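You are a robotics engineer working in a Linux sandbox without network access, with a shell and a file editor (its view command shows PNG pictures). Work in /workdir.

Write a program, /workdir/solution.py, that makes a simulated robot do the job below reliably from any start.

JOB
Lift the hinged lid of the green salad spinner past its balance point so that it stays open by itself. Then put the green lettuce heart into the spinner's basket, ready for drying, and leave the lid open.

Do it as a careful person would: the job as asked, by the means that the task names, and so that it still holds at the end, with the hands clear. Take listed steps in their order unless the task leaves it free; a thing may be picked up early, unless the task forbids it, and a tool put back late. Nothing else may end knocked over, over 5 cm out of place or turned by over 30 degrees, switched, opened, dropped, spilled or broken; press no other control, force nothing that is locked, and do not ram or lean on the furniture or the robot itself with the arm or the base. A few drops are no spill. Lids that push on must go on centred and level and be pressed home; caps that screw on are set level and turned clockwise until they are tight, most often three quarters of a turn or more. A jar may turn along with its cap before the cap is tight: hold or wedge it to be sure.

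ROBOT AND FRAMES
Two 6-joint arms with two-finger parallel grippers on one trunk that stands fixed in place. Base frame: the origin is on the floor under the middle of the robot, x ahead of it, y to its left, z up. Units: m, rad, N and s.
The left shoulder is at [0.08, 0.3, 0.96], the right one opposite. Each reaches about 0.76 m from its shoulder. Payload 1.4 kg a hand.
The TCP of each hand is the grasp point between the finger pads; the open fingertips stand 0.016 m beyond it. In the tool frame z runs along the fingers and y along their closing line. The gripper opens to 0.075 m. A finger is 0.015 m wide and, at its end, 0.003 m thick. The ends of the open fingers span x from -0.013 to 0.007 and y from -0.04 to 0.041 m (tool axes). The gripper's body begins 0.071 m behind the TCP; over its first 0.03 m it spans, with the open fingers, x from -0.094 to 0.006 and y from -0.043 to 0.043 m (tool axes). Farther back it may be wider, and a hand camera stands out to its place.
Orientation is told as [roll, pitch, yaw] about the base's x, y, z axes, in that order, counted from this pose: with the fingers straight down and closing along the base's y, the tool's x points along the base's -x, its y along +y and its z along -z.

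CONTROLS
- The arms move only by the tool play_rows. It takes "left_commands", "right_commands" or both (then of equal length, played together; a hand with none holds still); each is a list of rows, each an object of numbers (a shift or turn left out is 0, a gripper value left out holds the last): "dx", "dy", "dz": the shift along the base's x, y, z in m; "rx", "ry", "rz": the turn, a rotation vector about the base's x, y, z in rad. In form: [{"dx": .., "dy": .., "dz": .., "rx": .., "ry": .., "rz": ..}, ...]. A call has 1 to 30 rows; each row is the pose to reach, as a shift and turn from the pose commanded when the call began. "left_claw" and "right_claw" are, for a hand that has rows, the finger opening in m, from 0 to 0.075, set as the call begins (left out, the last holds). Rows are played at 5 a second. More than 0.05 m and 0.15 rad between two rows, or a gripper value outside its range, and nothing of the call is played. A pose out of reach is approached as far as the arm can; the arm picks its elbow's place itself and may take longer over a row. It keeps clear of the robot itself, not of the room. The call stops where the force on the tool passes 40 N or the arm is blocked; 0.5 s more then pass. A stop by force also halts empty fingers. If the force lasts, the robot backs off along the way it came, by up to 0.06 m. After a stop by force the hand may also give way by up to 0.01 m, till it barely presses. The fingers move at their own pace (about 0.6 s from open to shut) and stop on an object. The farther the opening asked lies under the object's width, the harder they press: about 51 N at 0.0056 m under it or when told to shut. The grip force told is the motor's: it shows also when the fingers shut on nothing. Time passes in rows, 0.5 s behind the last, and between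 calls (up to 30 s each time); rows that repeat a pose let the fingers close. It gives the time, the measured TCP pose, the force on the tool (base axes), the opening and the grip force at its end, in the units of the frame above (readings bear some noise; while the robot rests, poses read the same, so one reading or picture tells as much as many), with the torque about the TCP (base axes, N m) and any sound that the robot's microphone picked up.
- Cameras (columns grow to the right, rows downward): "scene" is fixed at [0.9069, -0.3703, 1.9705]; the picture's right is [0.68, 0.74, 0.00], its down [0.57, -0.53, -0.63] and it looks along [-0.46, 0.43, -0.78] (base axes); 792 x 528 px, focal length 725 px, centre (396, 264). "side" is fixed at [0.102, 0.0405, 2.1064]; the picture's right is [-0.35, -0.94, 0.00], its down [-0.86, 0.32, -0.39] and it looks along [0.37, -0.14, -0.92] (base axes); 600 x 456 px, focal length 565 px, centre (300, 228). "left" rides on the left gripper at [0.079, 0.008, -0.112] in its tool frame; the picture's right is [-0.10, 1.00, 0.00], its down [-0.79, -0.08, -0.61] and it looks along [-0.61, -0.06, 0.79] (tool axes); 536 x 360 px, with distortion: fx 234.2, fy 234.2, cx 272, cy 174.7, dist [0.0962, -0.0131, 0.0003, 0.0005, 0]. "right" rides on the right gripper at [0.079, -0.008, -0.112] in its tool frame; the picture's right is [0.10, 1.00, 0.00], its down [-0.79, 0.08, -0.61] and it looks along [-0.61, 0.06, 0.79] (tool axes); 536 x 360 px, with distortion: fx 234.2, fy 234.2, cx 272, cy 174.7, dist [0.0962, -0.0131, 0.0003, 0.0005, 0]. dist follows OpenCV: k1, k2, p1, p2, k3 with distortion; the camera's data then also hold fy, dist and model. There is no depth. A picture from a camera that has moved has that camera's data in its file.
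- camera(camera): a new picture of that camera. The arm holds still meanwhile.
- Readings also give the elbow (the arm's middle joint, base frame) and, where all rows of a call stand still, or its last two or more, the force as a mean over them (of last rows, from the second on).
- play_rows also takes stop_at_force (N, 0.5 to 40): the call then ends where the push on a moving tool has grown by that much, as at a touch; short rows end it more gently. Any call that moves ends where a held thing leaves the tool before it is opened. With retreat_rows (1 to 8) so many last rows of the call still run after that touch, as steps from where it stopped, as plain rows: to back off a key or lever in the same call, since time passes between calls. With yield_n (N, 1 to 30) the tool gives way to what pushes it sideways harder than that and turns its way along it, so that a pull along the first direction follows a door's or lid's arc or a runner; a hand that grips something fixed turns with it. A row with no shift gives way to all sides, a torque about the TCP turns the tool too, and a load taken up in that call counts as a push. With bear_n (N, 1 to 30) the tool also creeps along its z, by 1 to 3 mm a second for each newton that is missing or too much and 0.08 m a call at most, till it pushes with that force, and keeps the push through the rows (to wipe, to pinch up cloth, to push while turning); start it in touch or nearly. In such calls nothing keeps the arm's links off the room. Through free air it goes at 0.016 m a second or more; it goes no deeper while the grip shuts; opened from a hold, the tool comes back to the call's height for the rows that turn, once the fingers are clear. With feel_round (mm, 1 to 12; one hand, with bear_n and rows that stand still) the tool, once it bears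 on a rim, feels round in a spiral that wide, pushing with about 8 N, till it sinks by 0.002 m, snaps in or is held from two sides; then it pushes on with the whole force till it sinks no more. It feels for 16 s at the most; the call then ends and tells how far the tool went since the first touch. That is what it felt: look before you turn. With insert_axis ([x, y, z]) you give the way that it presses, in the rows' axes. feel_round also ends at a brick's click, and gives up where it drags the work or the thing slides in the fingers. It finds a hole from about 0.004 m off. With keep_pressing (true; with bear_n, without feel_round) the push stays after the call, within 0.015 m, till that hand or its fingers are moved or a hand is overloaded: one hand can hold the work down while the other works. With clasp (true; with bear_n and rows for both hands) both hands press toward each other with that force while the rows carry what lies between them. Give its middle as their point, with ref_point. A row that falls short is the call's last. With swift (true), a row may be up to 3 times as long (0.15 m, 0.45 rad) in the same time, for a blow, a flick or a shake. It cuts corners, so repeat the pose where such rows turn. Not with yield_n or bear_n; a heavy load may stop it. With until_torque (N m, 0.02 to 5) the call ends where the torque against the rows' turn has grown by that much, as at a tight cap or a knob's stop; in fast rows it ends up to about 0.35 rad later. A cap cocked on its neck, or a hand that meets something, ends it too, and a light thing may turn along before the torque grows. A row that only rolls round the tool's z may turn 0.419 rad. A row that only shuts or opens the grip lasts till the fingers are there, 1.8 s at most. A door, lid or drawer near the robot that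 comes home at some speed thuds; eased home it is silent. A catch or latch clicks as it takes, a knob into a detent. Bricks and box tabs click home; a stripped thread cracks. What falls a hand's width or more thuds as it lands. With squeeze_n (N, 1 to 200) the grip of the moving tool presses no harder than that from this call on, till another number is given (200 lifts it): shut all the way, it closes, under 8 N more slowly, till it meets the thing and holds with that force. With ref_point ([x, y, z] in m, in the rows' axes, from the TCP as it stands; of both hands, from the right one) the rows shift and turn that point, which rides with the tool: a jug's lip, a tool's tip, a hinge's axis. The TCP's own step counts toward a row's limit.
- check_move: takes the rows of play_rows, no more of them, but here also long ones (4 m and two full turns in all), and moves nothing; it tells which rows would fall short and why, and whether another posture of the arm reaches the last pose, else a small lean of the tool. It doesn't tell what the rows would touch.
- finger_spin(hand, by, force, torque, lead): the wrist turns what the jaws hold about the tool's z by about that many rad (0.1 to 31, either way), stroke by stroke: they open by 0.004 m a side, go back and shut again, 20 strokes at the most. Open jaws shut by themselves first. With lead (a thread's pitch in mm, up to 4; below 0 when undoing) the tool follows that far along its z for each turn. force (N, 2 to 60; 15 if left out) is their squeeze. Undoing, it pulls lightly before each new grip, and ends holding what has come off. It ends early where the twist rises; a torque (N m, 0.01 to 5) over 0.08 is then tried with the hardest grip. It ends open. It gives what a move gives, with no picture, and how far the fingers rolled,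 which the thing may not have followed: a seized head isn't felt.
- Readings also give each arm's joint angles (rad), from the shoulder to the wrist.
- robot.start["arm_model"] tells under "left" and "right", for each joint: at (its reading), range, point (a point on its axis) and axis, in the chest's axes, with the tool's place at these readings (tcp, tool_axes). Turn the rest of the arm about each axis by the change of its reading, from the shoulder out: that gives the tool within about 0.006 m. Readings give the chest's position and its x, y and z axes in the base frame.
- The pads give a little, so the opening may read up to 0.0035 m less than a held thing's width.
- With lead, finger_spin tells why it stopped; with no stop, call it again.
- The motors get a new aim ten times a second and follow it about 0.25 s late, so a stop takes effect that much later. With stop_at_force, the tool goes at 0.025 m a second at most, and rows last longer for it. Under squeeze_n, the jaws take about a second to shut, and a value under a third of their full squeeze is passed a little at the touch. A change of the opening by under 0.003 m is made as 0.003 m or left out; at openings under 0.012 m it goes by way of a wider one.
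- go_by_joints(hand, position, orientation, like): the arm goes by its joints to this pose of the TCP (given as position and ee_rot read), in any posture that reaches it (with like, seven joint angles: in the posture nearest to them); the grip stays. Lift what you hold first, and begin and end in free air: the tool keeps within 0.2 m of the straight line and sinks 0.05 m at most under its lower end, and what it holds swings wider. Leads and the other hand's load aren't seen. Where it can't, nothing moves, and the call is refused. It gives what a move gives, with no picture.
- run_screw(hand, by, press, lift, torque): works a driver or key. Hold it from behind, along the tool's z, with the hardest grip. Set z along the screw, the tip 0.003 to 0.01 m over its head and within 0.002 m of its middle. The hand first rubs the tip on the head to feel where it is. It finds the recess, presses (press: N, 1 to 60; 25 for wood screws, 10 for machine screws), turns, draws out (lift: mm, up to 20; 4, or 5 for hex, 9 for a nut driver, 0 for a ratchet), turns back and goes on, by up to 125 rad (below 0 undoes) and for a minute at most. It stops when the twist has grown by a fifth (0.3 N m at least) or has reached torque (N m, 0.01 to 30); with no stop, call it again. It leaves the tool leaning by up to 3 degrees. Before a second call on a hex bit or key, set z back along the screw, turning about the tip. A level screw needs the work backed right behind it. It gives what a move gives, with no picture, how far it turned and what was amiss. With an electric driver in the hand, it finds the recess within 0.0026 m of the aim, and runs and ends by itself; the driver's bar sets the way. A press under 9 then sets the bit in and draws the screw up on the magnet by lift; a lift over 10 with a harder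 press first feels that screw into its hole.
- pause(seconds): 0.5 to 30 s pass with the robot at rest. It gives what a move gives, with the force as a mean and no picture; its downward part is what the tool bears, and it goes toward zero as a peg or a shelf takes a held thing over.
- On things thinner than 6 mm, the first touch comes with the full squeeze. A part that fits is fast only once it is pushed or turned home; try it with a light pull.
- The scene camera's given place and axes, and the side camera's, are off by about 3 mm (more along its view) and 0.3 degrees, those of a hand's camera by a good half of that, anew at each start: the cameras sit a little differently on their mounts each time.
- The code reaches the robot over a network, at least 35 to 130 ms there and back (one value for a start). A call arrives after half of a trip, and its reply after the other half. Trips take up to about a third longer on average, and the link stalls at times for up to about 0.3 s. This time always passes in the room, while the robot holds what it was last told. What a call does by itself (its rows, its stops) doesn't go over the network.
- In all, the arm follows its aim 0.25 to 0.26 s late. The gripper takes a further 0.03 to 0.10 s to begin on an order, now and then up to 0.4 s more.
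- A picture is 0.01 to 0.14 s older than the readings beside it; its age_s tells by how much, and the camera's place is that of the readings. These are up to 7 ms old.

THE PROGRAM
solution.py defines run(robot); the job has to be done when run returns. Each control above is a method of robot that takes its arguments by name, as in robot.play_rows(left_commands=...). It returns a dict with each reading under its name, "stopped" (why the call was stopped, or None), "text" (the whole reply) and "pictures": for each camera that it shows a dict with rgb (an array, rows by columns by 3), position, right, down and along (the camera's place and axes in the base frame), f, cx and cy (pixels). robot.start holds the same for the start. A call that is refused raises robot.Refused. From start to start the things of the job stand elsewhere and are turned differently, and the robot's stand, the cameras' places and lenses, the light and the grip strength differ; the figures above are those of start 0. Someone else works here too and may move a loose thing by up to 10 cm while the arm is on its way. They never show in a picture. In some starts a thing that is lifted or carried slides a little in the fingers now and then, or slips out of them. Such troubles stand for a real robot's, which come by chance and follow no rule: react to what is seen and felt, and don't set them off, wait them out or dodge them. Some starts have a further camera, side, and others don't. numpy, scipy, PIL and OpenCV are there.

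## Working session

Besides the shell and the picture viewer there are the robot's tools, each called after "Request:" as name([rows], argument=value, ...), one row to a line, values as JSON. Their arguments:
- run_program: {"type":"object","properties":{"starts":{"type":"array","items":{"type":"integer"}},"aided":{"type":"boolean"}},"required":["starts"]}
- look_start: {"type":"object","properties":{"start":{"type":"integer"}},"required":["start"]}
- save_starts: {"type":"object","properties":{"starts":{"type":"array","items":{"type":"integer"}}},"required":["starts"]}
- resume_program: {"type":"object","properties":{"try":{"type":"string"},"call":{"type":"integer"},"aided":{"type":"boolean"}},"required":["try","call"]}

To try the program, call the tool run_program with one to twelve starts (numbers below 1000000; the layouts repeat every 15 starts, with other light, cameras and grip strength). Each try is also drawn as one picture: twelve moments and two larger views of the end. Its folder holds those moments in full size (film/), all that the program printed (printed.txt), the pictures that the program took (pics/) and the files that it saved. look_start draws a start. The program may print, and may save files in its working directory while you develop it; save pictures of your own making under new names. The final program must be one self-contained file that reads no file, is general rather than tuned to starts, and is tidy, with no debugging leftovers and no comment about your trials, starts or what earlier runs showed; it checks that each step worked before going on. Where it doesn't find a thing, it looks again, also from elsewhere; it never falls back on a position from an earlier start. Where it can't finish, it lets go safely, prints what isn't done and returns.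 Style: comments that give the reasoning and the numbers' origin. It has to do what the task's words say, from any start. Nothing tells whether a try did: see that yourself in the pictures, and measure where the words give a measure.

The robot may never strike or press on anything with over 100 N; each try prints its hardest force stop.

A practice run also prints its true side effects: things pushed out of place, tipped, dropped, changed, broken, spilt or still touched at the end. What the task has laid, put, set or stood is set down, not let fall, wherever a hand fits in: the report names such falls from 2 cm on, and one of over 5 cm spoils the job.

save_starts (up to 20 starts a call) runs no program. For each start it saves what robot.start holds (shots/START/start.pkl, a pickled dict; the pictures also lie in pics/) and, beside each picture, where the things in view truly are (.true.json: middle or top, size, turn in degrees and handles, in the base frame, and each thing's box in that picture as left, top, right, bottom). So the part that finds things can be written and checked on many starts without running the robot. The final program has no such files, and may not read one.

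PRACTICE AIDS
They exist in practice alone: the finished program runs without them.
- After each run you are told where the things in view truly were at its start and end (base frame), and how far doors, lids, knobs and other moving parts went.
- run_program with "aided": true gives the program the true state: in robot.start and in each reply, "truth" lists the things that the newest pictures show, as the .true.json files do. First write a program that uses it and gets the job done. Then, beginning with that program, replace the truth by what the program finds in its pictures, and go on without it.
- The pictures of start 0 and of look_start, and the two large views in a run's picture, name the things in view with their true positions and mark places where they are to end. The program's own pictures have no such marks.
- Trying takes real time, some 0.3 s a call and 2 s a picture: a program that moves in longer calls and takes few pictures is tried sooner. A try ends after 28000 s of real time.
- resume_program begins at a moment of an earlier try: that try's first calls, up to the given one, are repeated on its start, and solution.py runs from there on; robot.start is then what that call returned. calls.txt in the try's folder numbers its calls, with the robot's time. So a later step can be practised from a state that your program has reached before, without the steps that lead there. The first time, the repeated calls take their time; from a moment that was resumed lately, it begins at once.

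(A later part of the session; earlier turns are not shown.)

```bash
cd /workdir && sed -n 1,420p solution.py
```

```text
"""Open the salad spinner's lid and lay the lettuce heart in its basket.

The lid has no overhang to hook, and its handle swings out of reach, so both arms open it: one
raises it a little by the handle, the other goes under it and pushes it over. The lettuce is then
taken lightly near its middle, turned on the table first if need be, and set down in the basket.

The hands lie up to 25 mm and 6 degrees from where they are read. One Kalman filter therefore holds
the places of the things together with the errors of arms and cameras; every picture corrects it
by fitting the things' outlines. Poses are chosen anew each time for reach and clearance.
Lengths are in m, angles in rad.
"""
from collections import namedtuple
from functools import reduce
from itertools import product

import cv2
import numpy as np
from scipy import optimize
from scipy.spatial.transform import Rotation as Rot

DEG = np.pi / 180


def rot(axis, angle):
    """Rotation matrices about x, y or z for an array of angles."""
    angle = np.asarray(angle, float)
    i, j = {"x": (1, 2), "y": (2, 0), "z": (0, 1)}[axis]
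    m = np.zeros(angle.shape + (3, 3))
    m[..., 3 - i - j, 3 - i - j] = 1
    m[..., i, i] = m[..., j, j] = np.cos(angle)
    m[..., j, i] = np.sin(angle)
    m[..., i, j] = -np.sin(angle)
    return m


def apply(m, v):
    return (m @ np.asarray(v, float)[..., None])[..., 0]


def placed(origin, axes, points):
    """Points (n, 3) of a frame, or of a stack of frames, in the outer frame."""
    return origin[..., None, :] + points @ np.swapaxes(axes, -1, -2)


def vector(*parts):
    return np.stack(np.broadcast_arrays(*parts), -1).astype(float)


def length(v):
    return np.sqrt(np.einsum("...i,...i->...", v, v))


def ring(radius, z, count=32):
    angle = np.linspace(0, 2 * np.pi, count, endpoint=False)
    return vector(radius * np.cos(angle), radius * np.sin(angle), z)


def grid(*values):
    """Every combination of the values, one to a row; of three pairs, a box's corners."""
    return np.stack(np.meshgrid(*values, indexing="ij"), -1).reshape(-1, len(values)).astype(float)


def signed_distance(*beyond):
    """Distance to a box or cylinder, from how far a point lies beyond each of its bounds."""
    return np.sqrt(sum(np.maximum(b, 0) ** 2 for b in beyond)) + np.minimum(reduce(np.maximum, beyond), 0)


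# ---------------------------------------------------------------- the arms
# Links and joint ranges are those of robot.start["arm_model"]. The joints as used here: turn,
# shoulder, elbow, wrist pitch, wrist yaw (0 = straight) and roll.
BASE = {"left": np.array([0.06, 0.3, 0.96]), "right": np.array([0.06, -0.3, 0.96])}
SHOULDER_OUT, UPPER, WRIST_LINK = 0.02, 0.264, 0.074
FOREARM = np.array([0.245, 0.0, 0.06])
TCP_FROM_WRIST = np.array([0.044, 0.0, 0.1663])
Q_LOW = np.array([-2.5, -1.536, 0.035, -1.536, -1.536, -2.059])
Q_HIGH = np.array([2.5, 2.059, 3.054, 1.536, 1.536, 2.059])
DOWN = np.diag([-1.0, 1.0, -1.0])  # tool axes at roll = pitch = yaw = 0
OPEN, FINGERTIP = 0.075, 0.016


def tool_axes(heading, tilt, roll=0.0, side=0.0):
    """The tool, tilted up from straight down towards a heading, then swung aside and rolled."""
    return rot("z", heading) @ rot("y", -np.asarray(tilt)) @ rot("x", side) @ rot("z", roll) @ DOWN


def bearing(hand, point):
    return np.arctan2(point[..., 1] - BASE[hand][1], point[..., 0] - BASE[hand][0])


def forward(hand, q):
    """TCP, tool axes, and the places of elbow and wrist-pitch joint; q may be a stack."""
    turn = rot("z", q[..., 0])
    upper = turn @ rot("y", q[..., 1])
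    fore = upper @ rot("y", q[..., 2] - np.pi / 2)
    link = fore @ rot("y", q[..., 3] - np.pi / 2)
    tool = link @ rot("x", q[..., 4]) @ rot("z", q[..., 5]) @ DOWN
    elbow = BASE[hand] + turn[..., 0] * SHOULDER_OUT + upper[..., 2] * UPPER
    pitch_joint = elbow + apply(fore, FOREARM)
    tcp = pitch_joint - link[..., 2] * WRIST_LINK + apply(tool, TCP_FROM_WRIST)
    return tcp, tool, elbow, pitch_joint


def inverse(hand, tcp, tool):
    """Joints for a stack of poses, and the elbow's bend; a bend below 0 means out of reach."""
    wrist = tcp - apply(tool, TCP_FROM_WRIST) - BASE[hand]
    turn = np.arctan2(wrist[..., 1], wrist[..., 0])
    local = rot("z", -turn) @ tool @ DOWN  # = Ry(pitch) Rx(yaw) Rz(roll)
    pitch = np.arctan2(local[..., 0, 2], local[..., 2, 2])
    yaw = -np.arcsin(np.clip(local[..., 1, 2], -1, 1))
    roll = np.arctan2(local[..., 1, 0], local[..., 1, 1])
    out = length(wrist[..., :2]) - SHOULDER_OUT + WRIST_LINK * np.sin(pitch)
    up = wrist[..., 2] + WRIST_LINK * np.cos(pitch)
    fore = length(FOREARM)
    cos_bend = (out ** 2 + up ** 2 - UPPER ** 2 - fore ** 2) / (2 * UPPER * fore)
    bend = np.arccos(np.clip(cos_bend, -1, 1))
    shoulder = np.arctan2(out, up) - np.arctan2(fore * np.sin(bend), UPPER + fore * np.cos(bend))
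    elbow = bend + np.arctan2(FOREARM[2], FOREARM[0])
    wrist_pitch = (pitch - shoulder - elbow) % (2 * np.pi) - np.pi
    return vector(turn, shoulder, elbow, wrist_pitch, yaw, roll), np.where(cos_bend < 1, bend, 1 - cos_bend)


def gripper_spheres(hand, gap):
    """The gripper as spheres (x, y, z, radius) in tool axes, measured in pictures of it."""
    finger = [(0.005, 0.0015, 0.014, 0.002), (-0.009, 0.0015, 0.014, 0.002),
              (0.002, 0.004, -0.01, 0.005), (-0.018, 0.004, -0.01, 0.005),
              (-0.002, 0.008, -0.033, 0.008), (-0.033, 0.008, -0.033, 0.008),
              (-0.004, 0.012, -0.056, 0.011), (-0.045, 0.012, -0.056, 0.011), (-0.084, 0.012, -0.056, 0.011)]
    spheres = [(x, side * (gap / 2 + y), z, r) for x, y, z, r in finger for side in (-1, 1)]
    spheres += [(x, y, -0.072, 0.014) for x in (-0.008, -0.045, -0.08) for y in (-0.036, 0, 0.036)]
    spheres += [(-0.078, 0, -0.095, 0.02)] + [(-0.044, 0, z, 0.03) for z in (-0.10, -0.135, -0.17)]
    lens = 0.008 if hand == "left" else -0.008  # the camera stands out on a stalk
    spheres += [(x, lens, -0.116, 0.007) for x in np.arange(0, 0.07, 0.015)] + [(0.083, lens, -0.117, 0.017)]
    return np.array(spheres)


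# Parts of the list that body() gives, which runs from the fingertips to the shoulder.
BEHIND_TIPS, BEHIND_FINGERS = slice(8, None), slice(12, None)


def body(hand, q, gap):
    """Centres (..., n, 3) and radii (n) of spheres that cover gripper, wrist and arm."""
    tcp, tool, elbow, pitch_joint = forward(hand, q)
    gripper = gripper_spheres(hand, gap)
    link = rot("z", q[..., 0]) @ rot("y", q[..., 1:4].sum(-1) - np.pi)
    yaw_motor = tcp - apply(tool, TCP_FROM_WRIST) + 0.06 * link[..., 0]
    centres = [placed(tcp, tool, gripper[:, :3]), yaw_motor[..., None, :]]
    for a, b in ((pitch_joint, elbow), (elbow, BASE[hand])):
        centres.append(a[..., None, :] + (b - a)[..., None, :] * np.arange(0, 1, 0.25)[:, None])
    return np.concatenate(centres, -2), np.r_[gripper[:, 3], 0.042, np.full(8, 0.048)]


# ---------------------------------------------------------------- the things
# Sizes are measured in pictures. A spinner is (x, y of its axis, yaw, lid angle); at yaw 0 the
# hinge is on its far side and the crank on its right.
TABLE, CLUTTER = 0.9, 0.96  # the table's top, and the top of the low things that lie about on it
BOWL_RADIUS, BOWL_TOP = 0.12, 1.066
RIM_RADIUS, RIM_TOP = 0.099, 1.051  # the basket within the bowl
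FLOOR_RADIUS, FLOOR = 0.085, 0.954
HINGE = np.array([0.125, 0.0, 1.071])
LID_STOP = 100 * DEG
# In the lid's frame, which has its origin on the hinge:
LID_MIDDLE, LID_RADIUS, LID_HALF = np.array([-0.125, 0.0, 0.0]), 0.1207, 0.0035
HANDLE, HANDLE_HALF = np.array([-0.228, 0.0, 0.016]), np.array([0.006, 0.025, 0.013])
# Gearbox with crank, in the spinner's frame:
GEARBOX, GEARBOX_HALF = np.array([0.0, -0.18, 0.975]), np.array([0.03, 0.09, 0.075])

# The lettuce's x runs from its stem to its leafy end. The profile (x, radius) is that of its green
# part; the pale stem end, 0.012 long, can't be told from wood.
PROFILE = [(-0.059, 0.018), (-0.04, 0.025), (-0.02, 0.0305), (0.0, 0.033), (0.02, 0.035),
           (0.04, 0.032), (0.055, 0.025), (0.066, 0.013)]
LEAVES = np.concatenate([ring(r, x, 16)[:, [2, 0, 1]] * (1, 1, 0.92) for x, r in PROFILE])
CORE = vector([-0.052, -0.03, -0.005, 0.02, 0.045], 0, 0)  # spheres that cover all of it
CORE_RADII = np.array([0.02, 0.028, 0.032, 0.034, 0.028])
LYING = 0.031  # the height of its middle over what it lies on


def lid_frame(spinner, angle=None):
    """Origin and axes of the lid; the spinner or the angle may be a stack."""
    turn = rot("z", spinner[..., 2])
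    hinge = vector(spinner[..., 0], spinner[..., 1], 0) + apply(turn, HINGE)
    return hinge, turn @ rot("y", spinner[..., 3] if angle is None else angle)


def to_lid(points, spinner, angle=None):
    """Distance of points (..., n, 3) from the lid."""
    hinge, axes = lid_frame(spinner, angle)
    p = (points - hinge) @ axes - LID_MIDDLE
    return signed_distance(length(p[..., :2]) - LID_RADIUS, np.abs(p[..., 2]) - LID_HALF)


def to_wall(points, spinner):
    """Distance from the sides of basket and bowl, and from the gearbox."""
    p = (points - (spinner[0], spinner[1], 0)) @ rot("z", spinner[2])
    r, z = length(p[..., :2]), p[..., 2]
    inner = np.interp(z, (FLOOR, RIM_TOP), (FLOOR_RADIUS, RIM_RADIUS - 0.002))
    basket = signed_distance(np.maximum(inner - r, r - BOWL_RADIUS), z - RIM_TOP)
    bowl = signed_distance(np.abs(r - BOWL_RADIUS + 0.003) - 0.003, z - BOWL_TOP)
    gearbox = signed_distance(*(np.abs(p[..., i] - GEARBOX[i]) - GEARBOX_HALF[i] for i in range(3)))
    return np.minimum(np.minimum(basket, bowl), gearbox)


def to_spheres(points, centres, radii):
    squared = (points ** 2).sum(-1, keepdims=True) - 2 * points @ centres.T + (centres ** 2).sum(-1)
    return (np.sqrt(np.maximum(squared, 0)) - radii).min(-1)


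# ---------------------------------------------------------------- pictures
# The filter's state: spinner; lettuce (x, y, z, yaw, pitch); for each arm six joint offsets and a
# shift; for each fixed camera a shift and a turn.
SPINNER, LID_ANGLE, LETTUCE = slice(0, 4), 3, slice(4, 9)
ERRORS = {"left": slice(9, 18), "right": slice(18, 27), "scene": slice(27, 33), "side": slice(33, 39)}
GREEN = 0.03  # greenness of lid and leaves is 0.1 to 0.4, that of wood, white and grey below 0


def true_pose(hand, q, x):
    """Where the tool is by the state x when the joints read q."""
    error = x[ERRORS[hand]]
    tcp, tool = forward(hand, q + error[:6])[:2]
    return tcp + error[6:], tool


def camera_pose(picture):
    axes = np.array([picture["right"], picture["down"], picture["along"]], float).T
    return np.array(picture["position"], float), Rot.from_matrix(axes).as_matrix()


def sample(image, pixels):
    """The image at pixels (rows, n, 2), also between them; NaN outside of it."""
    pixels = pixels.astype(np.float32)
    return cv2.remap(image, pixels[..., 0], pixels[..., 1], cv2.INTER_LINEAR, borderValue=np.nan)


class View:
    """One picture and its camera. What the arms hide in it is marked as blind."""

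    def __init__(self, name, picture, arms, x):
        self.name = name
        self.joints = {hand: arm.q for hand, arm in arms.items()}
        self.told = arms[name].mount if name in arms else camera_pose(picture)
        self.f = np.array([picture["f"], picture.get("fy") or picture["f"]], float)
        # The centre is given from the picture's corner; arrays count from the first pixel's middle.
        self.centre = np.array([picture["cx"], picture["cy"]], float) - 0.5
        self.dist = np.zeros(5) if picture.get("dist") is None else np.array(picture["dist"], float)
        red, green, blue = cv2.split(cv2.GaussianBlur(np.asarray(picture["rgb"], np.float32), (0, 0), 0.8))
        # Ratios bear changes of light; the 20 keeps grain in the dark from counting as colour.
        self.green = (green - np.maximum(red, blue)) / (green + 20)
        self.lack_of_blue = (green - blue) / (green + 20)
        self.wood = (red > green - 5) & (green > 0.55 * red) & (blue < 0.88 * red + 35 * (green > 240)) & (red > 60)
        self.brightness = np.log(green + 20)
        # What falls outward across each kind of edge. Leaves, lit or black with shade, lie near -65.
        self.levels = {"paint": green - red, "leaf": green - red - 20 * self.brightness,
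                       "white": np.log(blue + 20), "shade": self.brightness}
        self.aim(x)
        self.blind = np.zeros(green.shape, np.uint8)
        for arm in arms.values():
            if arm.hand == name:
                self.cover_own_gripper(*true_pose(name, arm.q, x), arm.gap)
            else:
                self.cover_spheres(*arm.spheres(arm.q, arm.gap))

    def aim(self, x):
        """Puts the camera where the state x has it."""
        if self.name in BASE:
            tcp, tool = true_pose(self.name, self.joints[self.name], x)
            self.place, self.axes = tcp + tool @ self.told[0], tool @ self.told[1]
        else:
            error = x[ERRORS[self.name]]
            self.place, self.axes = self.told[0] + error[:3], Rot.from_rotvec(error[3:]).as_matrix() @ self.told[1]

    def depth(self, points):
        return (points - self.place) @ self.axes[:, 2]

    def project(self, points):
        p = (points - self.place) @ self.axes
        xy = p[..., :2] / np.maximum(p[..., 2:], 1e-3)
        r2 = np.minimum((xy ** 2).sum(-1, keepdims=True), 3.0)  # the polynomial holds only in the picture
        k1, k2, _, _, k3 = self.dist
        return np.clip(xy * (1 + r2 * (k1 + r2 * (k2 + r2 * k3))) * self.f + self.centre, -4e3, 4e3)

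    def silhouette(self, parts, spare=0):
        """The pixels that these convex parts cover, with some to spare round them."""
        mask = np.zeros(self.green.shape, np.uint8)
        for part in parts:
            ahead = part[self.depth(part) > 0.01]
            if len(ahead) > 2:
                cv2.fillConvexPoly(mask, cv2.convexHull(self.project(ahead).round().astype(np.int32)), 1)
        return cv2.dilate(mask, np.ones((2 * spare + 1,) * 2, np.uint8))

    def cover_own_gripper(self, tcp, tool, gap):
        """Two wedge-shaped fingers on a rail and a housing."""
        parts = [grid((-0.094, 0.006), (-gap / 2 - 0.024, gap / 2 + 0.024), (-0.075, -0.056)),
                 grid((-0.094, 0.006), (-0.048, 0.048), (-0.11, -0.07))]
        for side in (-1, 1):
            parts.append(np.r_[grid((-0.013, 0.007), side * (gap / 2 + np.array([0, 0.003])), FINGERTIP),
                               grid((-0.06, 0.006), side * (gap / 2 + np.array([0, 0.024])), -0.06)])
        self.blind |= self.silhouette([placed(tcp, tool, part) for part in parts], spare=3)

    def cover_spheres(self, centres, radii):
        """The 0.012 more closes the gaps between the spheres and allows for the arm's error."""
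        for pixel, depth, radius in zip(self.project(centres), self.depth(centres), radii + 0.012):
            if depth > radius:
                cv2.circle(self.blind, (int(pixel[0]), int(pixel[1])), int(self.f[0] * radius / depth), 1, -1)

    def outline(self, corners, *parts):
        """Samples, 4 px apart, on the outline of convex parts (lists of corners' indices).

        Gives for each part the weights that mix the corners into its samples, and their outward
        normals. Samples that lie within another part are left out."""
        pixels = self.project(corners).astype(np.float32)
        hulls = [part[cv2.convexHull(pixels[part], returnPoints=False)[:, 0]] for part in parts]
        result = []
        for hull in hulls:
            following = np.roll(hull, -1)
            sides = pixels[following] - pixels[hull]
            spans = np.minimum(length(sides), 300) + 1e-6
            along = np.arange(2, spans.sum() - 1e-3, 4.0)
            side = np.searchsorted(np.cumsum(spans), along)
            rest = ((np.cumsum(spans)[side] - along) / spans[side])[:, None]
            mix = np.eye(len(corners))[hull[side]] * rest + np.eye(len(corners))[following[side]] * (1 - rest)
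            normals = sides[side][:, ::-1] * (1, -1) / (length(sides[side])[:, None] + 1e-9)
            keep = np.array([all(cv2.pointPolygonTest(pixels[other], tuple(at), True) < -1.5
                                 for other in hulls if other is not hull) for at in mix @ pixels], bool)
            keep &= self.depth(mix @ corners) > 0.02
            result.append((mix[keep], normals[keep]))
        return result

    def edges(self, kind, pixels, normals, reach, tolerance, blind):
        """How far along each normal the nearest edge of that kind lies; NaN where there is none."""
        steps = np.arange(-reach - 2.5, reach + 2.6, 0.5)
        line = pixels[:, None] + normals[:, None] * steps[:, None]
        level = sample(self.levels[kind], line)
        drop = level[:, 3:-7] - level[:, 7:-3]  # over 2 px, outward
        green, hidden = sample(self.green, line), sample(blind, line)
        inside, outside = green[:, :-10], green[:, 10:]
        if kind in ("paint", "leaf"):  # from green to anything else; a shaded edge shows its colour farther in
            good = np.fmax(inside, sample(self.green, line[:, :-10] - tolerance * normals[:, None])) > GREEN
            if kind == "leaf":
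                good |= (level[:, :-10] > -78) & (drop > 10)
            good &= (outside < GREEN) & (drop > 4)
        elif kind == "white":          # from the white basket to something at least a tenth darker
            good = (np.abs(inside + 0.04) < 0.08) & (drop > 0.1)
        else:                          # between two shades of green
            drop = np.abs(drop)
            good = (inside > GREEN) & (outside > GREEN) & (drop > 0.06)
        good &= (hidden[:, 5:-5] == 0) & (drop >= np.roll(drop, 1, 1)) & (drop >= np.roll(drop, -1, 1))
        nearest = np.where(good, np.abs(steps[5:-5]), np.inf).argmin(1)
        return np.where(good.any(1), steps[5:-5][nearest], np.nan)

    def match(self, mask, blind, inside, outside):
        """For each guess, how well its inside points fall on the mask and its outside points beside it.

        1 is perfect; what is hidden counts neither for nor against."""
        votes = np.where(blind > 0, np.nan, mask).astype(np.float32)
        on, beside = (np.concatenate([sample(votes, self.project(points[i:i + 20000]))
                                      for i in range(0, len(points), 20000)]) for points in (inside, outside))
        return np.nan_to_num(2 * on - 1).mean(1) - np.nan_to_num(beside).mean(1)


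# ---------------------------------------------------------------- the filter
class Belief:
    """Mean x and covariance of the state."""

    def __init__(self):
        self.x, self.cov = np.zeros(39), np.zeros((39, 39))
        for camera in ("scene", "side"):  # 3 mm and 0.3 degrees off, as the robot's description says
            self.loosen(ERRORS[camera], [0.003] * 3 + [0.3 * DEG] * 3)

    def loosen(self, block, spread):
        self.cov[block, block] += np.diag(np.square(spread))

    def reset(self, block, mean, spread):
        self.x[block] = mean
        self.cov[block, :] = self.cov[:, block] = 0
        self.loosen(block, spread)

    def doubt_arm(self, hand, q):
        """Makes an arm's error as uncertain as it is before any look. The joints' offsets make up the
        2 to 6 degrees at the hand, but cancel at the TCP to some 4 mm when the fingers point down, as
        they do in the posture q."""
        block = ERRORS[hand]
        shift = (forward(hand, q)[0] - forward(hand, q + 1e-4 * np.eye(6))[0]).T / 1e-4
        effect = np.r_[np.eye(6), shift] * np.array([0.7, 0.5, 0.9, 3.2, 1.5, 2.2]) * DEG
        self.reset(block, self.x[block], [0] * 6 + [0.004] * 3)
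        self.cov[block, block] += effect @ effect.T

    def arm_moved(self, hand, angle):
        """Play and flex change with the posture, by about 1.5 mm and 0.4 degrees for a rad."""
        self.loosen(ERRORS[hand], np.sqrt(angle) * np.array([0] * 3 + [0.3 * DEG] * 3 + [0.0012] * 3))

    def measure(self, thing, view, x, reach):
        """Samples the thing's outline in one view and seeks the edges that go with it.

        Gives the edges' distances (px), their slopes by the state, the distance that still counts
        as a hit, the number of hits that would be full support, and how far edges were sought."""
        view.aim(x)
        corners = thing.corners(x, view)
        blind = thing.blind(view).astype(np.float32)
        contours = [c for c in thing.contours(view, corners, x) if len(c[1])]
        if not contours:
            return np.zeros(0), np.zeros((0, len(x))), 1.0, 1.0, 0.0
        mix, normals = (np.concatenate([c[k] for c in contours]) for k in (1, 2))
        kinds = np.concatenate([[c[0]] * len(c[1]) for c in contours])
        pixels = view.project(mix @ corners)
        slope = np.zeros((len(mix), len(x)))
        for i in np.r_[thing.block, ERRORS[view.name]]:
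            nudged = x + 1e-4 * np.eye(len(x))[i]
            view.aim(nudged)
            slope[:, i] = ((view.project(mix @ thing.corners(nudged, view)) - pixels) * normals).sum(1) / 1e-4
        view.aim(x)
        tolerance = 1 + thing.roughness * view.f[0] / np.median(length(mix @ corners - view.place))
        in_sight = sample(blind, pixels[None])[0] == 0
        # Seek as far as the state is in doubt at first, and only within the tolerance at last.
        doubt = np.sqrt(np.einsum("ni,ij,nj->n", slope, self.cov, slope)[in_sight].max(initial=0))
        radius = np.ceil(2 * tolerance + reach * min(2 * doubt, 45))
        distance = np.full(len(mix), np.nan)
        for kind in set(kinds[in_sight]):
            chosen = in_sight & (kinds == kind)
            distance[chosen] = view.edges(kind, pixels[chosen], normals[chosen], radius, tolerance, blind)
        # A short piece of the outline proves little.
        full = max(in_sight.sum(), np.clip(len(mix) / 3, 15, 50))
```

Request:
run_program(starts=[150,151,152,153,154,155,156,157])

```text
start 150: the program ran to its end; ended at 119 s after 78 calls; force stops 0; side effects: none; picture: runs/020_start150/film.png
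truly, at the start (base frame, m): salad spinner lid middle [0.545, 0.05, 1.072], turned to -0.0 degrees (shut 0.0, open 100.0); lettuce heart middle [0.53, 0.252, 0.931], turned -172.0 degrees; felt waxing pad middle [0.374, 0.42, 0.925], turned 97.0 degrees; market tray middle [0.5, -0.45, 0.93], turned 90.0 degrees; spinner basket middle [0.55, 0.05, 0.986], turned to 0.0 degrees (shut 0.0, open 360.0); salad spinner middle [0.55, 0.035, 0.983], turned -90.0 degrees; comfrey packet middle [0.58, 0.57, 0.909], turned 86.0 degrees; salad spinner crank middle [0.55, -0.145, 0.977], turned to 0.0 degrees (shut 0.0, open 360.0)
truly, at the end (base frame, m): salad spinner lid middle [0.685, 0.052, 1.2], turned to 96.9 degrees (shut 0.0, open 100.0); lettuce heart middle [0.571, 0.05, 0.985], turned 94.0 degrees; spinner basket top [0.543, 0.049, 0.954], turned -93.0 degrees; felt waxing pad middle [0.374, 0.42, 0.925], turned 97.0 degrees; market tray middle [0.5, -0.45, 0.93], turned 90.0 degrees; salad spinner crank middle [0.549, -0.146, 0.977], turned to -1.0 degrees (shut 0.0, open 360.0)
truly, parts that move: salad spinner lid turns from 0 (shut) to 100 (open) degrees: -0 at the start, -0 to 96.9 on the way, 96.9 at the end; spinner basket turns from 0 (shut) to 360 (open) degrees: 0 at the start, 0 to 0 on the way, -0 at the end; salad spinner crank turns from 0 (shut) to 360 (open) degrees: 0 at the start, -1 to 0 on the way, -1 at the end; bottle capper lever turns from 0 (shut) to 53 (open) degrees: -0 at the start, -0 to -0 on the way, -0 at the end; spinner basket turns from 0 (shut) to 360 (open) degrees: -0 at the start, -0 to -0 on the way, -0 at the end; spinner basket turns from 0 (shut) to 360 (open) degrees: -0 at the start, -0.2 to -0 on the way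, -0.2 at the end; spinner basket turns from 0 (shut) to 360 (open) degrees: -0 at the start, -4.2 to -0 on the way, -4.2 at the end; soap press lever turns from 0 (shut) to 53 (open) degrees: -0 at the start, -0 to -0 on the way, -0 at the end
The lid stands open.
The lettuce lies in the basket.

start 151: the program ran to its end; ended at 180 s after 99 calls; force stops 0; side effects: none; picture: runs/020_start151/film.png
truly, at the start (base frame, m): salad spinner lid middle [0.545, 0.0, 1.072], turned to -0.0 degrees (shut 0.0, open 100.0); lettuce heart middle [0.614, 0.231, 0.931], turned -159.0 degrees; market tray middle [0.5, -0.5, 0.93], turned 90.0 degrees; felt waxing pad middle [0.576, 0.37, 0.925], turned 97.0 degrees; comfrey packet middle [0.58, 0.52, 0.909], turned 86.0 degrees; spinner basket middle [0.55, 0.0, 0.986], turned to 0.0 degrees (shut 0.0, open 360.0); salad spinner middle [0.55, -0.015, 0.983], turned -90.0 degrees; salad spinner crank middle [0.55, -0.195, 0.977], turned to 0.0 degrees (shut 0.0, open 360.0)
truly, at the end (base frame, m): salad spinner lid middle [0.695, -0.006, 1.199], turned to 99.5 degrees (shut 0.0, open 100.0); lettuce heart middle [0.585, 0.003, 0.986], turned -91.0 degrees; spinner basket top [0.548, 0.003, 0.954], turned -93.0 degrees; market tray middle [0.5, -0.5, 0.93], turned 90.0 degrees; felt waxing pad middle [0.576, 0.37, 0.925], turned 97.0 degrees; salad spinner crank middle [0.536, -0.191, 0.977], turned to 0.3 degrees (shut 0.0, open 360.0); comfrey packet middle [0.58, 0.52, 0.909], turned 86.0 degrees
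truly, parts that move: salad spinner lid turns from 0 (shut) to 100 (open) degrees: -0 at the start, -0 to 99.5 on the way, 99.5 at the end; spinner basket turns from 0 (shut) to 360 (open) degrees: 0 at the start, 0 to 0 on the way, 0 at the end; salad spinner crank turns from 0 (shut) to 360 (open) degrees: 0 at the start, 0 to 0.3 on the way, 0.3 at the end; bottle capper lever turns from 0 (shut) to 53 (open) degrees: -0 at the start, -0 to -0 on the way, -0 at the end; soap press lever turns from 0 (shut) to 53 (open) degrees: -0 at the start, -0 to -0 on the way, -0 at the end; spinner basket turns from 0 (shut) to 360 (open) degrees: 0 at the start, 0 to 0 on the way, 0 at the end; spinner basket turns from 0 (shut) to 360 (open) degrees: 0 at the start, 0 to 1.3 on the way, 1.1 at the end
The lid stands open.
The lettuce lies in the basket.

start 152: the program ran to its end; ended at 172 s after 97 calls; force stops 0; side effects: none; picture: runs/020_start152/film.png
truly, at the start (base frame, m): salad spinner lid middle [0.545, 0.0, 1.072], turned to -0.0 degrees (shut 0.0, open 100.0); lettuce heart middle [0.618, 0.183, 0.931], turned 171.0 degrees; felt waxing pad middle [0.564, 0.37, 0.925], turned 97.0 degrees; market tray middle [0.5, -0.5, 0.93], turned 90.0 degrees; comfrey packet middle [0.58, 0.52, 0.909], turned 86.0 degrees; spinner basket middle [0.55, 0.0, 0.986], turned to 0.0 degrees (shut 0.0, open 360.0); salad spinner middle [0.55, -0.015, 0.983], turned -90.0 degrees; salad spinner crank middle [0.55, -0.195, 0.977], turned to 0.0 degrees (shut 0.0, open 360.0)
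truly, at the end (base frame, m): salad spinner lid middle [0.686, 0.001, 1.2], turned to 96.5 degrees (shut 0.0, open 100.0); lettuce heart middle [0.582, 0.001, 0.985], turned -88.0 degrees; spinner basket top [0.546, 0.0, 0.954], turned -90.0 degrees; market tray middle [0.5, -0.5, 0.93], turned 90.0 degrees; felt waxing pad middle [0.564, 0.37, 0.925], turned 97.0 degrees; salad spinner crank middle [0.548, -0.195, 0.977], turned to -0.1 degrees (shut 0.0, open 360.0); comfrey packet middle [0.58, 0.52, 0.909], turned 86.0 degrees
truly, parts that move: salad spinner lid turns from 0 (shut) to 100 (open) degrees: -0 at the start, -0 to 96.5 on the way, 96.5 at the end; spinner basket turns from 0 (shut) to 360 (open) degrees: 0 at the start, 0 to 0 on the way, -0 at the end; salad spinner crank turns from 0 (shut) to 360 (open) degrees: 0 at the start, -0.1 to 0 on the way, -0.1 at the end; bottle capper lever turns from 0 (shut) to 53 (open) degrees: -0 at the start, -0 to -0 on the way, -0 at the end; spinner basket turns from 0 (shut) to 360 (open) degrees: -0 at the start, -0.4 to -0 on the way, -0.4 at the end; soap press lever turns from 0 (shut) to 53 (open) degrees: -0 at the start, -0 to -0 on the way, -0 at the end
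The lid stands open.
The lettuce lies in the basket.

start 153: the program ran to its end; ended at 113 s after 70 calls; force stops 0; side effects: none; picture: runs/020_start153/film.png
truly, at the start (base frame, m): salad spinner lid middle [0.545, 0.0, 1.072], turned to -0.0 degrees (shut 0.0, open 100.0); lettuce heart middle [0.463, 0.287, 0.931], turned 23.0 degrees; felt waxing pad middle [0.46, 0.515, 0.925], turned 97.0 degrees; market tray middle [0.5, -0.5, 0.93], turned 90.0 degrees; comfrey packet middle [0.58, 0.52, 0.909], turned 86.0 degrees; spinner basket middle [0.55, 0.0, 0.986], turned to 0.0 degrees (shut 0.0, open 360.0); salad spinner middle [0.55, -0.015, 0.983], turned -90.0 degrees; salad spinner crank middle [0.55, -0.195, 0.977], turned to 0.0 degrees (shut 0.0, open 360.0)
truly, at the end (base frame, m): salad spinner lid middle [0.685, 0.003, 1.2], turned to 97.3 degrees (shut 0.0, open 100.0); lettuce heart middle [0.578, 0.001, 0.985], turned -88.0 degrees; spinner basket top [0.543, -0.001, 0.954], turned -89.0 degrees; felt waxing pad middle [0.46, 0.515, 0.925], turned 97.0 degrees; market tray middle [0.5, -0.5, 0.93], turned 90.0 degrees; salad spinner crank middle [0.548, -0.196, 0.977], turned to -0.0 degrees (shut 0.0, open 360.0); comfrey packet middle [0.58, 0.52, 0.909], turned 86.0 degrees
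truly, parts that move: salad spinner lid turns from 0 (shut) to 100 (open) degrees: -0 at the start, -0 to 97.4 on the way, 97.3 at the end; spinner basket turns from 0 (shut) to 360 (open) degrees: 0 at the start, 0 to 0 on the way, 0 at the end; salad spinner crank turns from 0 (shut) to 360 (open) degrees: 0 at the start, 0 to 0 on the way, -0 at the end; bottle capper lever turns from 0 (shut) to 53 (open) degrees: -0 at the start, -0 to -0 on the way, -0 at the end; spinner basket turns from 0 (shut) to 360 (open) degrees: 0 at the start, -0.2 to 0.1 on the way, -0.2 at the end; soap press lever turns from 0 (shut) to 53 (open) degrees: -0 at the start, -0 to -0 on the way, -0 at the end
The lid stands open.
The lettuce lies in the basket.

start 154: the program ran to its end; ended at 120 s after 72 calls; force stops 0; side effects: none; picture: runs/020_start154/film.png
truly, at the start (base frame, m): salad spinner lid middle [0.545, 0.0, 1.072], turned to -0.0 degrees (shut 0.0, open 100.0); lettuce heart middle [0.694, 0.227, 0.931], turned -44.0 degrees; felt waxing pad middle [0.545, 0.37, 0.925], turned 97.0 degrees; market tray middle [0.5, -0.5, 0.93], turned 90.0 degrees; comfrey packet middle [0.58, 0.52, 0.909], turned 86.0 degrees; spinner basket middle [0.55, 0.0, 0.986], turned to 0.0 degrees (shut 0.0, open 360.0); salad spinner middle [0.55, -0.015, 0.983], turned -90.0 degrees; salad spinner crank middle [0.55, -0.195, 0.977], turned to 0.0 degrees (shut 0.0, open 360.0)
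truly, at the end (base frame, m): salad spinner lid middle [0.688, 0.001, 1.199], turned to 98.8 degrees (shut 0.0, open 100.0); lettuce heart middle [0.569, 0.015, 0.985], turned -62.0 degrees; spinner basket top [0.543, 0.0, 0.954], turned -90.0 degrees; market tray middle [0.5, -0.5, 0.93], turned 90.0 degrees; felt waxing pad middle [0.545, 0.37, 0.925], turned 97.0 degrees; salad spinner crank middle [0.544, -0.195, 0.977], turned to -0.0 degrees (shut 0.0, open 360.0); comfrey packet middle [0.58, 0.52, 0.909], turned 86.0 degrees
truly, parts that move: salad spinner lid turns from 0 (shut) to 100 (open) degrees: -0 at the start, -0 to 98.9 on the way, 98.8 at the end; spinner basket turns from 0 (shut) to 360 (open) degrees: 0 at the start, 0 to 0 on the way, 0 at the end; salad spinner crank turns from 0 (shut) to 360 (open) degrees: 0 at the start, 0 to 0 on the way, -0 at the end; bottle capper lever turns from 0 (shut) to 53 (open) degrees: -0 at the start, -0 to -0 on the way, -0 at the end; spinner basket turns from 0 (shut) to 360 (open) degrees: 0 at the start, 0 to 0 on the way, 0 at the end; spinner basket turns from 0 (shut) to 360 (open) degrees: 0 at the start, -0.2 to 0 on the way, -0.2 at the end; soap press lever turns from 0 (shut) to 53 (open) degrees: -0 at the start, -0 to -0 on the way, -0 at the end; spinner basket turns from 0 (shut) to 360 (open) degrees: 0 at the start, 0 to 0 on the way, 0 at the end
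The lid stands open.
The lettuce lies in the basket.

start 155: the program ran to its end; ended at 116 s after 72 calls; force stops 0; side effects: none; picture: runs/020_start155/film.png
truly, at the start (base frame, m): salad spinner lid middle [0.545, 0.0, 1.072], turned to -0.0 degrees (shut 0.0, open 100.0); lettuce heart middle [0.636, 0.244, 0.931], turned -32.0 degrees; felt waxing pad middle [0.46, 0.401, 0.925], turned 97.0 degrees; market tray middle [0.5, -0.5, 0.93], turned 90.0 degrees; comfrey packet middle [0.58, 0.52, 0.909], turned 86.0 degrees; spinner basket middle [0.55, 0.0, 0.986], turned to 0.0 degrees (shut 0.0, open 360.0); salad spinner middle [0.55, -0.015, 0.983], turned -90.0 degrees; salad spinner crank middle [0.55, -0.195, 0.977], turned to 0.0 degrees (shut 0.0, open 360.0)
truly, at the end (base frame, m): salad spinner lid middle [0.691, -0.004, 1.2], turned to 97.5 degrees (shut 0.0, open 100.0); lettuce heart middle [0.585, 0.001, 0.985], turned -92.0 degrees; spinner basket top [0.549, 0.002, 0.954], turned -93.0 degrees; felt waxing pad middle [0.46, 0.401, 0.925], turned 97.0 degrees; market tray middle [0.5, -0.5, 0.93], turned 90.0 degrees; salad spinner crank middle [0.541, -0.193, 0.977], turned to -0.1 degrees (shut 0.0, open 360.0); comfrey packet middle [0.58, 0.52, 0.909], turned 86.0 degrees
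truly, parts that move: salad spinner lid turns from 0 (shut) to 100 (open) degrees: -0 at the start, -0 to 97.5 on the way, 97.5 at the end; spinner basket turns from 0 (shut) to 360 (open) degrees: 0 at the start, 0 to 0 on the way, 0 at the end; salad spinner crank turns from 0 (shut) to 360 (open) degrees: 0 at the start, -0.1 to 0 on the way, -0.1 at the end; bottle capper lever turns from 0 (shut) to 53 (open) degrees: -0 at the start, -0 to -0 on the way, -0 at the end; soap press lever turns from 0 (shut) to 53 (open) degrees: -0 at the start, -0 to -0 on the way, -0 at the end; spinner basket turns from 0 (shut) to 360 (open) degrees: 0 at the start, 0 to 0 on the way, 0 at the end; spinner basket turns from 0 (shut) to 360 (open) degrees: 0 at the start, -0.4 to 0 on the way, -0.4 at the end
The lid stands open.
The lettuce lies in the basket.

start 156: the program ran to its end; ended at 135 s after 73 calls; force stops 0; side effects: none; picture: runs/020_start156/film.png
truly, at the start (base frame, m): salad spinner lid middle [0.595, -0.15, 1.072], turned to -0.0 degrees (shut 0.0, open 100.0); lettuce heart middle [0.524, 0.094, 0.931], turned 71.0 degrees; felt waxing pad middle [0.414, 0.22, 0.925], turned 97.0 degrees; salad spinner crank middle [0.6, -0.345, 0.977], turned to 0.0 degrees (shut 0.0, open 360.0); salad spinner middle [0.6, -0.165, 0.983], turned -90.0 degrees; comfrey packet middle [0.63, 0.37, 0.909], turned 86.0 degrees; spinner basket middle [0.6, -0.15, 0.986], turned to 0.0 degrees (shut 0.0, open 360.0); market tray middle [0.55, -0.65, 0.93], turned 90.0 degrees
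truly, at the end (base frame, m): salad spinner lid middle [0.738, -0.152, 1.2], turned to 94.9 degrees (shut 0.0, open 100.0); lettuce heart middle [0.637, -0.15, 0.985], turned 89.0 degrees; spinner basket top [0.601, -0.149, 0.954], turned -91.0 degrees; felt waxing pad middle [0.414, 0.22, 0.925], turned 97.0 degrees; salad spinner crank middle [0.597, -0.344, 0.977], turned to 0.2 degrees (shut 0.0, open 360.0); comfrey packet middle [0.63, 0.37, 0.909], turned 86.0 degrees
truly, parts that move: salad spinner lid turns from 0 (shut) to 100 (open) degrees: -0 at the start, -0 to 95 on the way, 94.9 at the end; salad spinner crank turns from 0 (shut) to 360 (open) degrees: 0 at the start, 0 to 0.2 on the way, 0.2 at the end; spinner basket turns from 0 (shut) to 360 (open) degrees: 0 at the start, 0 to 0 on the way, 0 at the end; bottle capper lever turns from 0 (shut) to 53 (open) degrees: -0 at the start, -0 to -0 on the way, -0 at the end; soap press lever turns from 0 (shut) to 53 (open) degrees: -0 at the start, -0 to -0 on the way, -0 at the end; spinner basket turns from 0 (shut) to 360 (open) degrees: 0 at the start, 0 to 0 on the way, 0 at the end; spinner basket turns from 0 (shut) to 360 (open) degrees: 0 at the start, 0 to 0.6 on the way, 0.6 at the end
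Setback: the left arm can't reach a pose it needs.
The lid stands open.
The lettuce lies in the basket.

start 157: the program ran to its end; ended at 126 s after 72 calls; force stops 0; side effects: none; picture: runs/020_start157/film.png
truly, at the start (base frame, m): salad spinner lid middle [0.545, 0.0, 1.072], turned to -0.0 degrees (shut 0.0, open 100.0); lettuce heart middle [0.677, 0.218, 0.931], turned -37.0 degrees; felt waxing pad middle [0.539, 0.37, 0.925], turned 97.0 degrees; market tray middle [0.5, -0.5, 0.93], turned 90.0 degrees; comfrey packet middle [0.58, 0.52, 0.909], turned 86.0 degrees; spinner basket middle [0.55, 0.0, 0.986], turned to 0.0 degrees (shut 0.0, open 360.0); salad spinner crank middle [0.55, -0.195, 0.977], turned to 0.0 degrees (shut 0.0, open 360.0); salad spinner middle [0.55, -0.015, 0.983], turned -90.0 degrees
truly, at the end (base frame, m): salad spinner lid middle [0.688, 0.0, 1.2], turned to 97.8 degrees (shut 0.0, open 100.0); lettuce heart middle [0.561, 0.019, 0.985], turned -36.0 degrees; spinner basket top [0.545, 0.0, 0.954], turned -91.0 degrees; market tray middle [0.5, -0.5, 0.93], turned 90.0 degrees; felt waxing pad middle [0.539, 0.37, 0.925], turned 97.0 degrees; salad spinner crank middle [0.544, -0.194, 0.977], turned to -0.1 degrees (shut 0.0, open 360.0); comfrey packet middle [0.58, 0.52, 0.909], turned 86.0 degrees
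truly, parts that move: salad spinner lid turns from 0 (shut) to 100 (open) degrees: -0 at the start, -0 to 97.8 on the way, 97.8 at the end; spinner basket turns from 0 (shut) to 360 (open) degrees: 0 at the start, 0 to 0 on the way, 0 at the end; salad spinner crank turns from 0 (shut) to 360 (open) degrees: 0 at the start, -0.1 to 0 on the way, -0.1 at the end; bottle capper lever turns from 0 (shut) to 53 (open) degrees: -0 at the start, -0 to -0 on the way, -0 at the end; spinner basket turns from 0 (shut) to 360 (open) degrees: 0 at the start, 0 to 0 on the way, 0 at the end; spinner basket turns from 0 (shut) to 360 (open) degrees: 0 at the start, -0.4 to 0 on the way, -0.4 at the end; soap press lever turns from 0 (shut) to 53 (open) degrees: -0 at the start, -0 to -0 on the way, -0 at the end
The lid stands open.
The lettuce lies in the basket.
```

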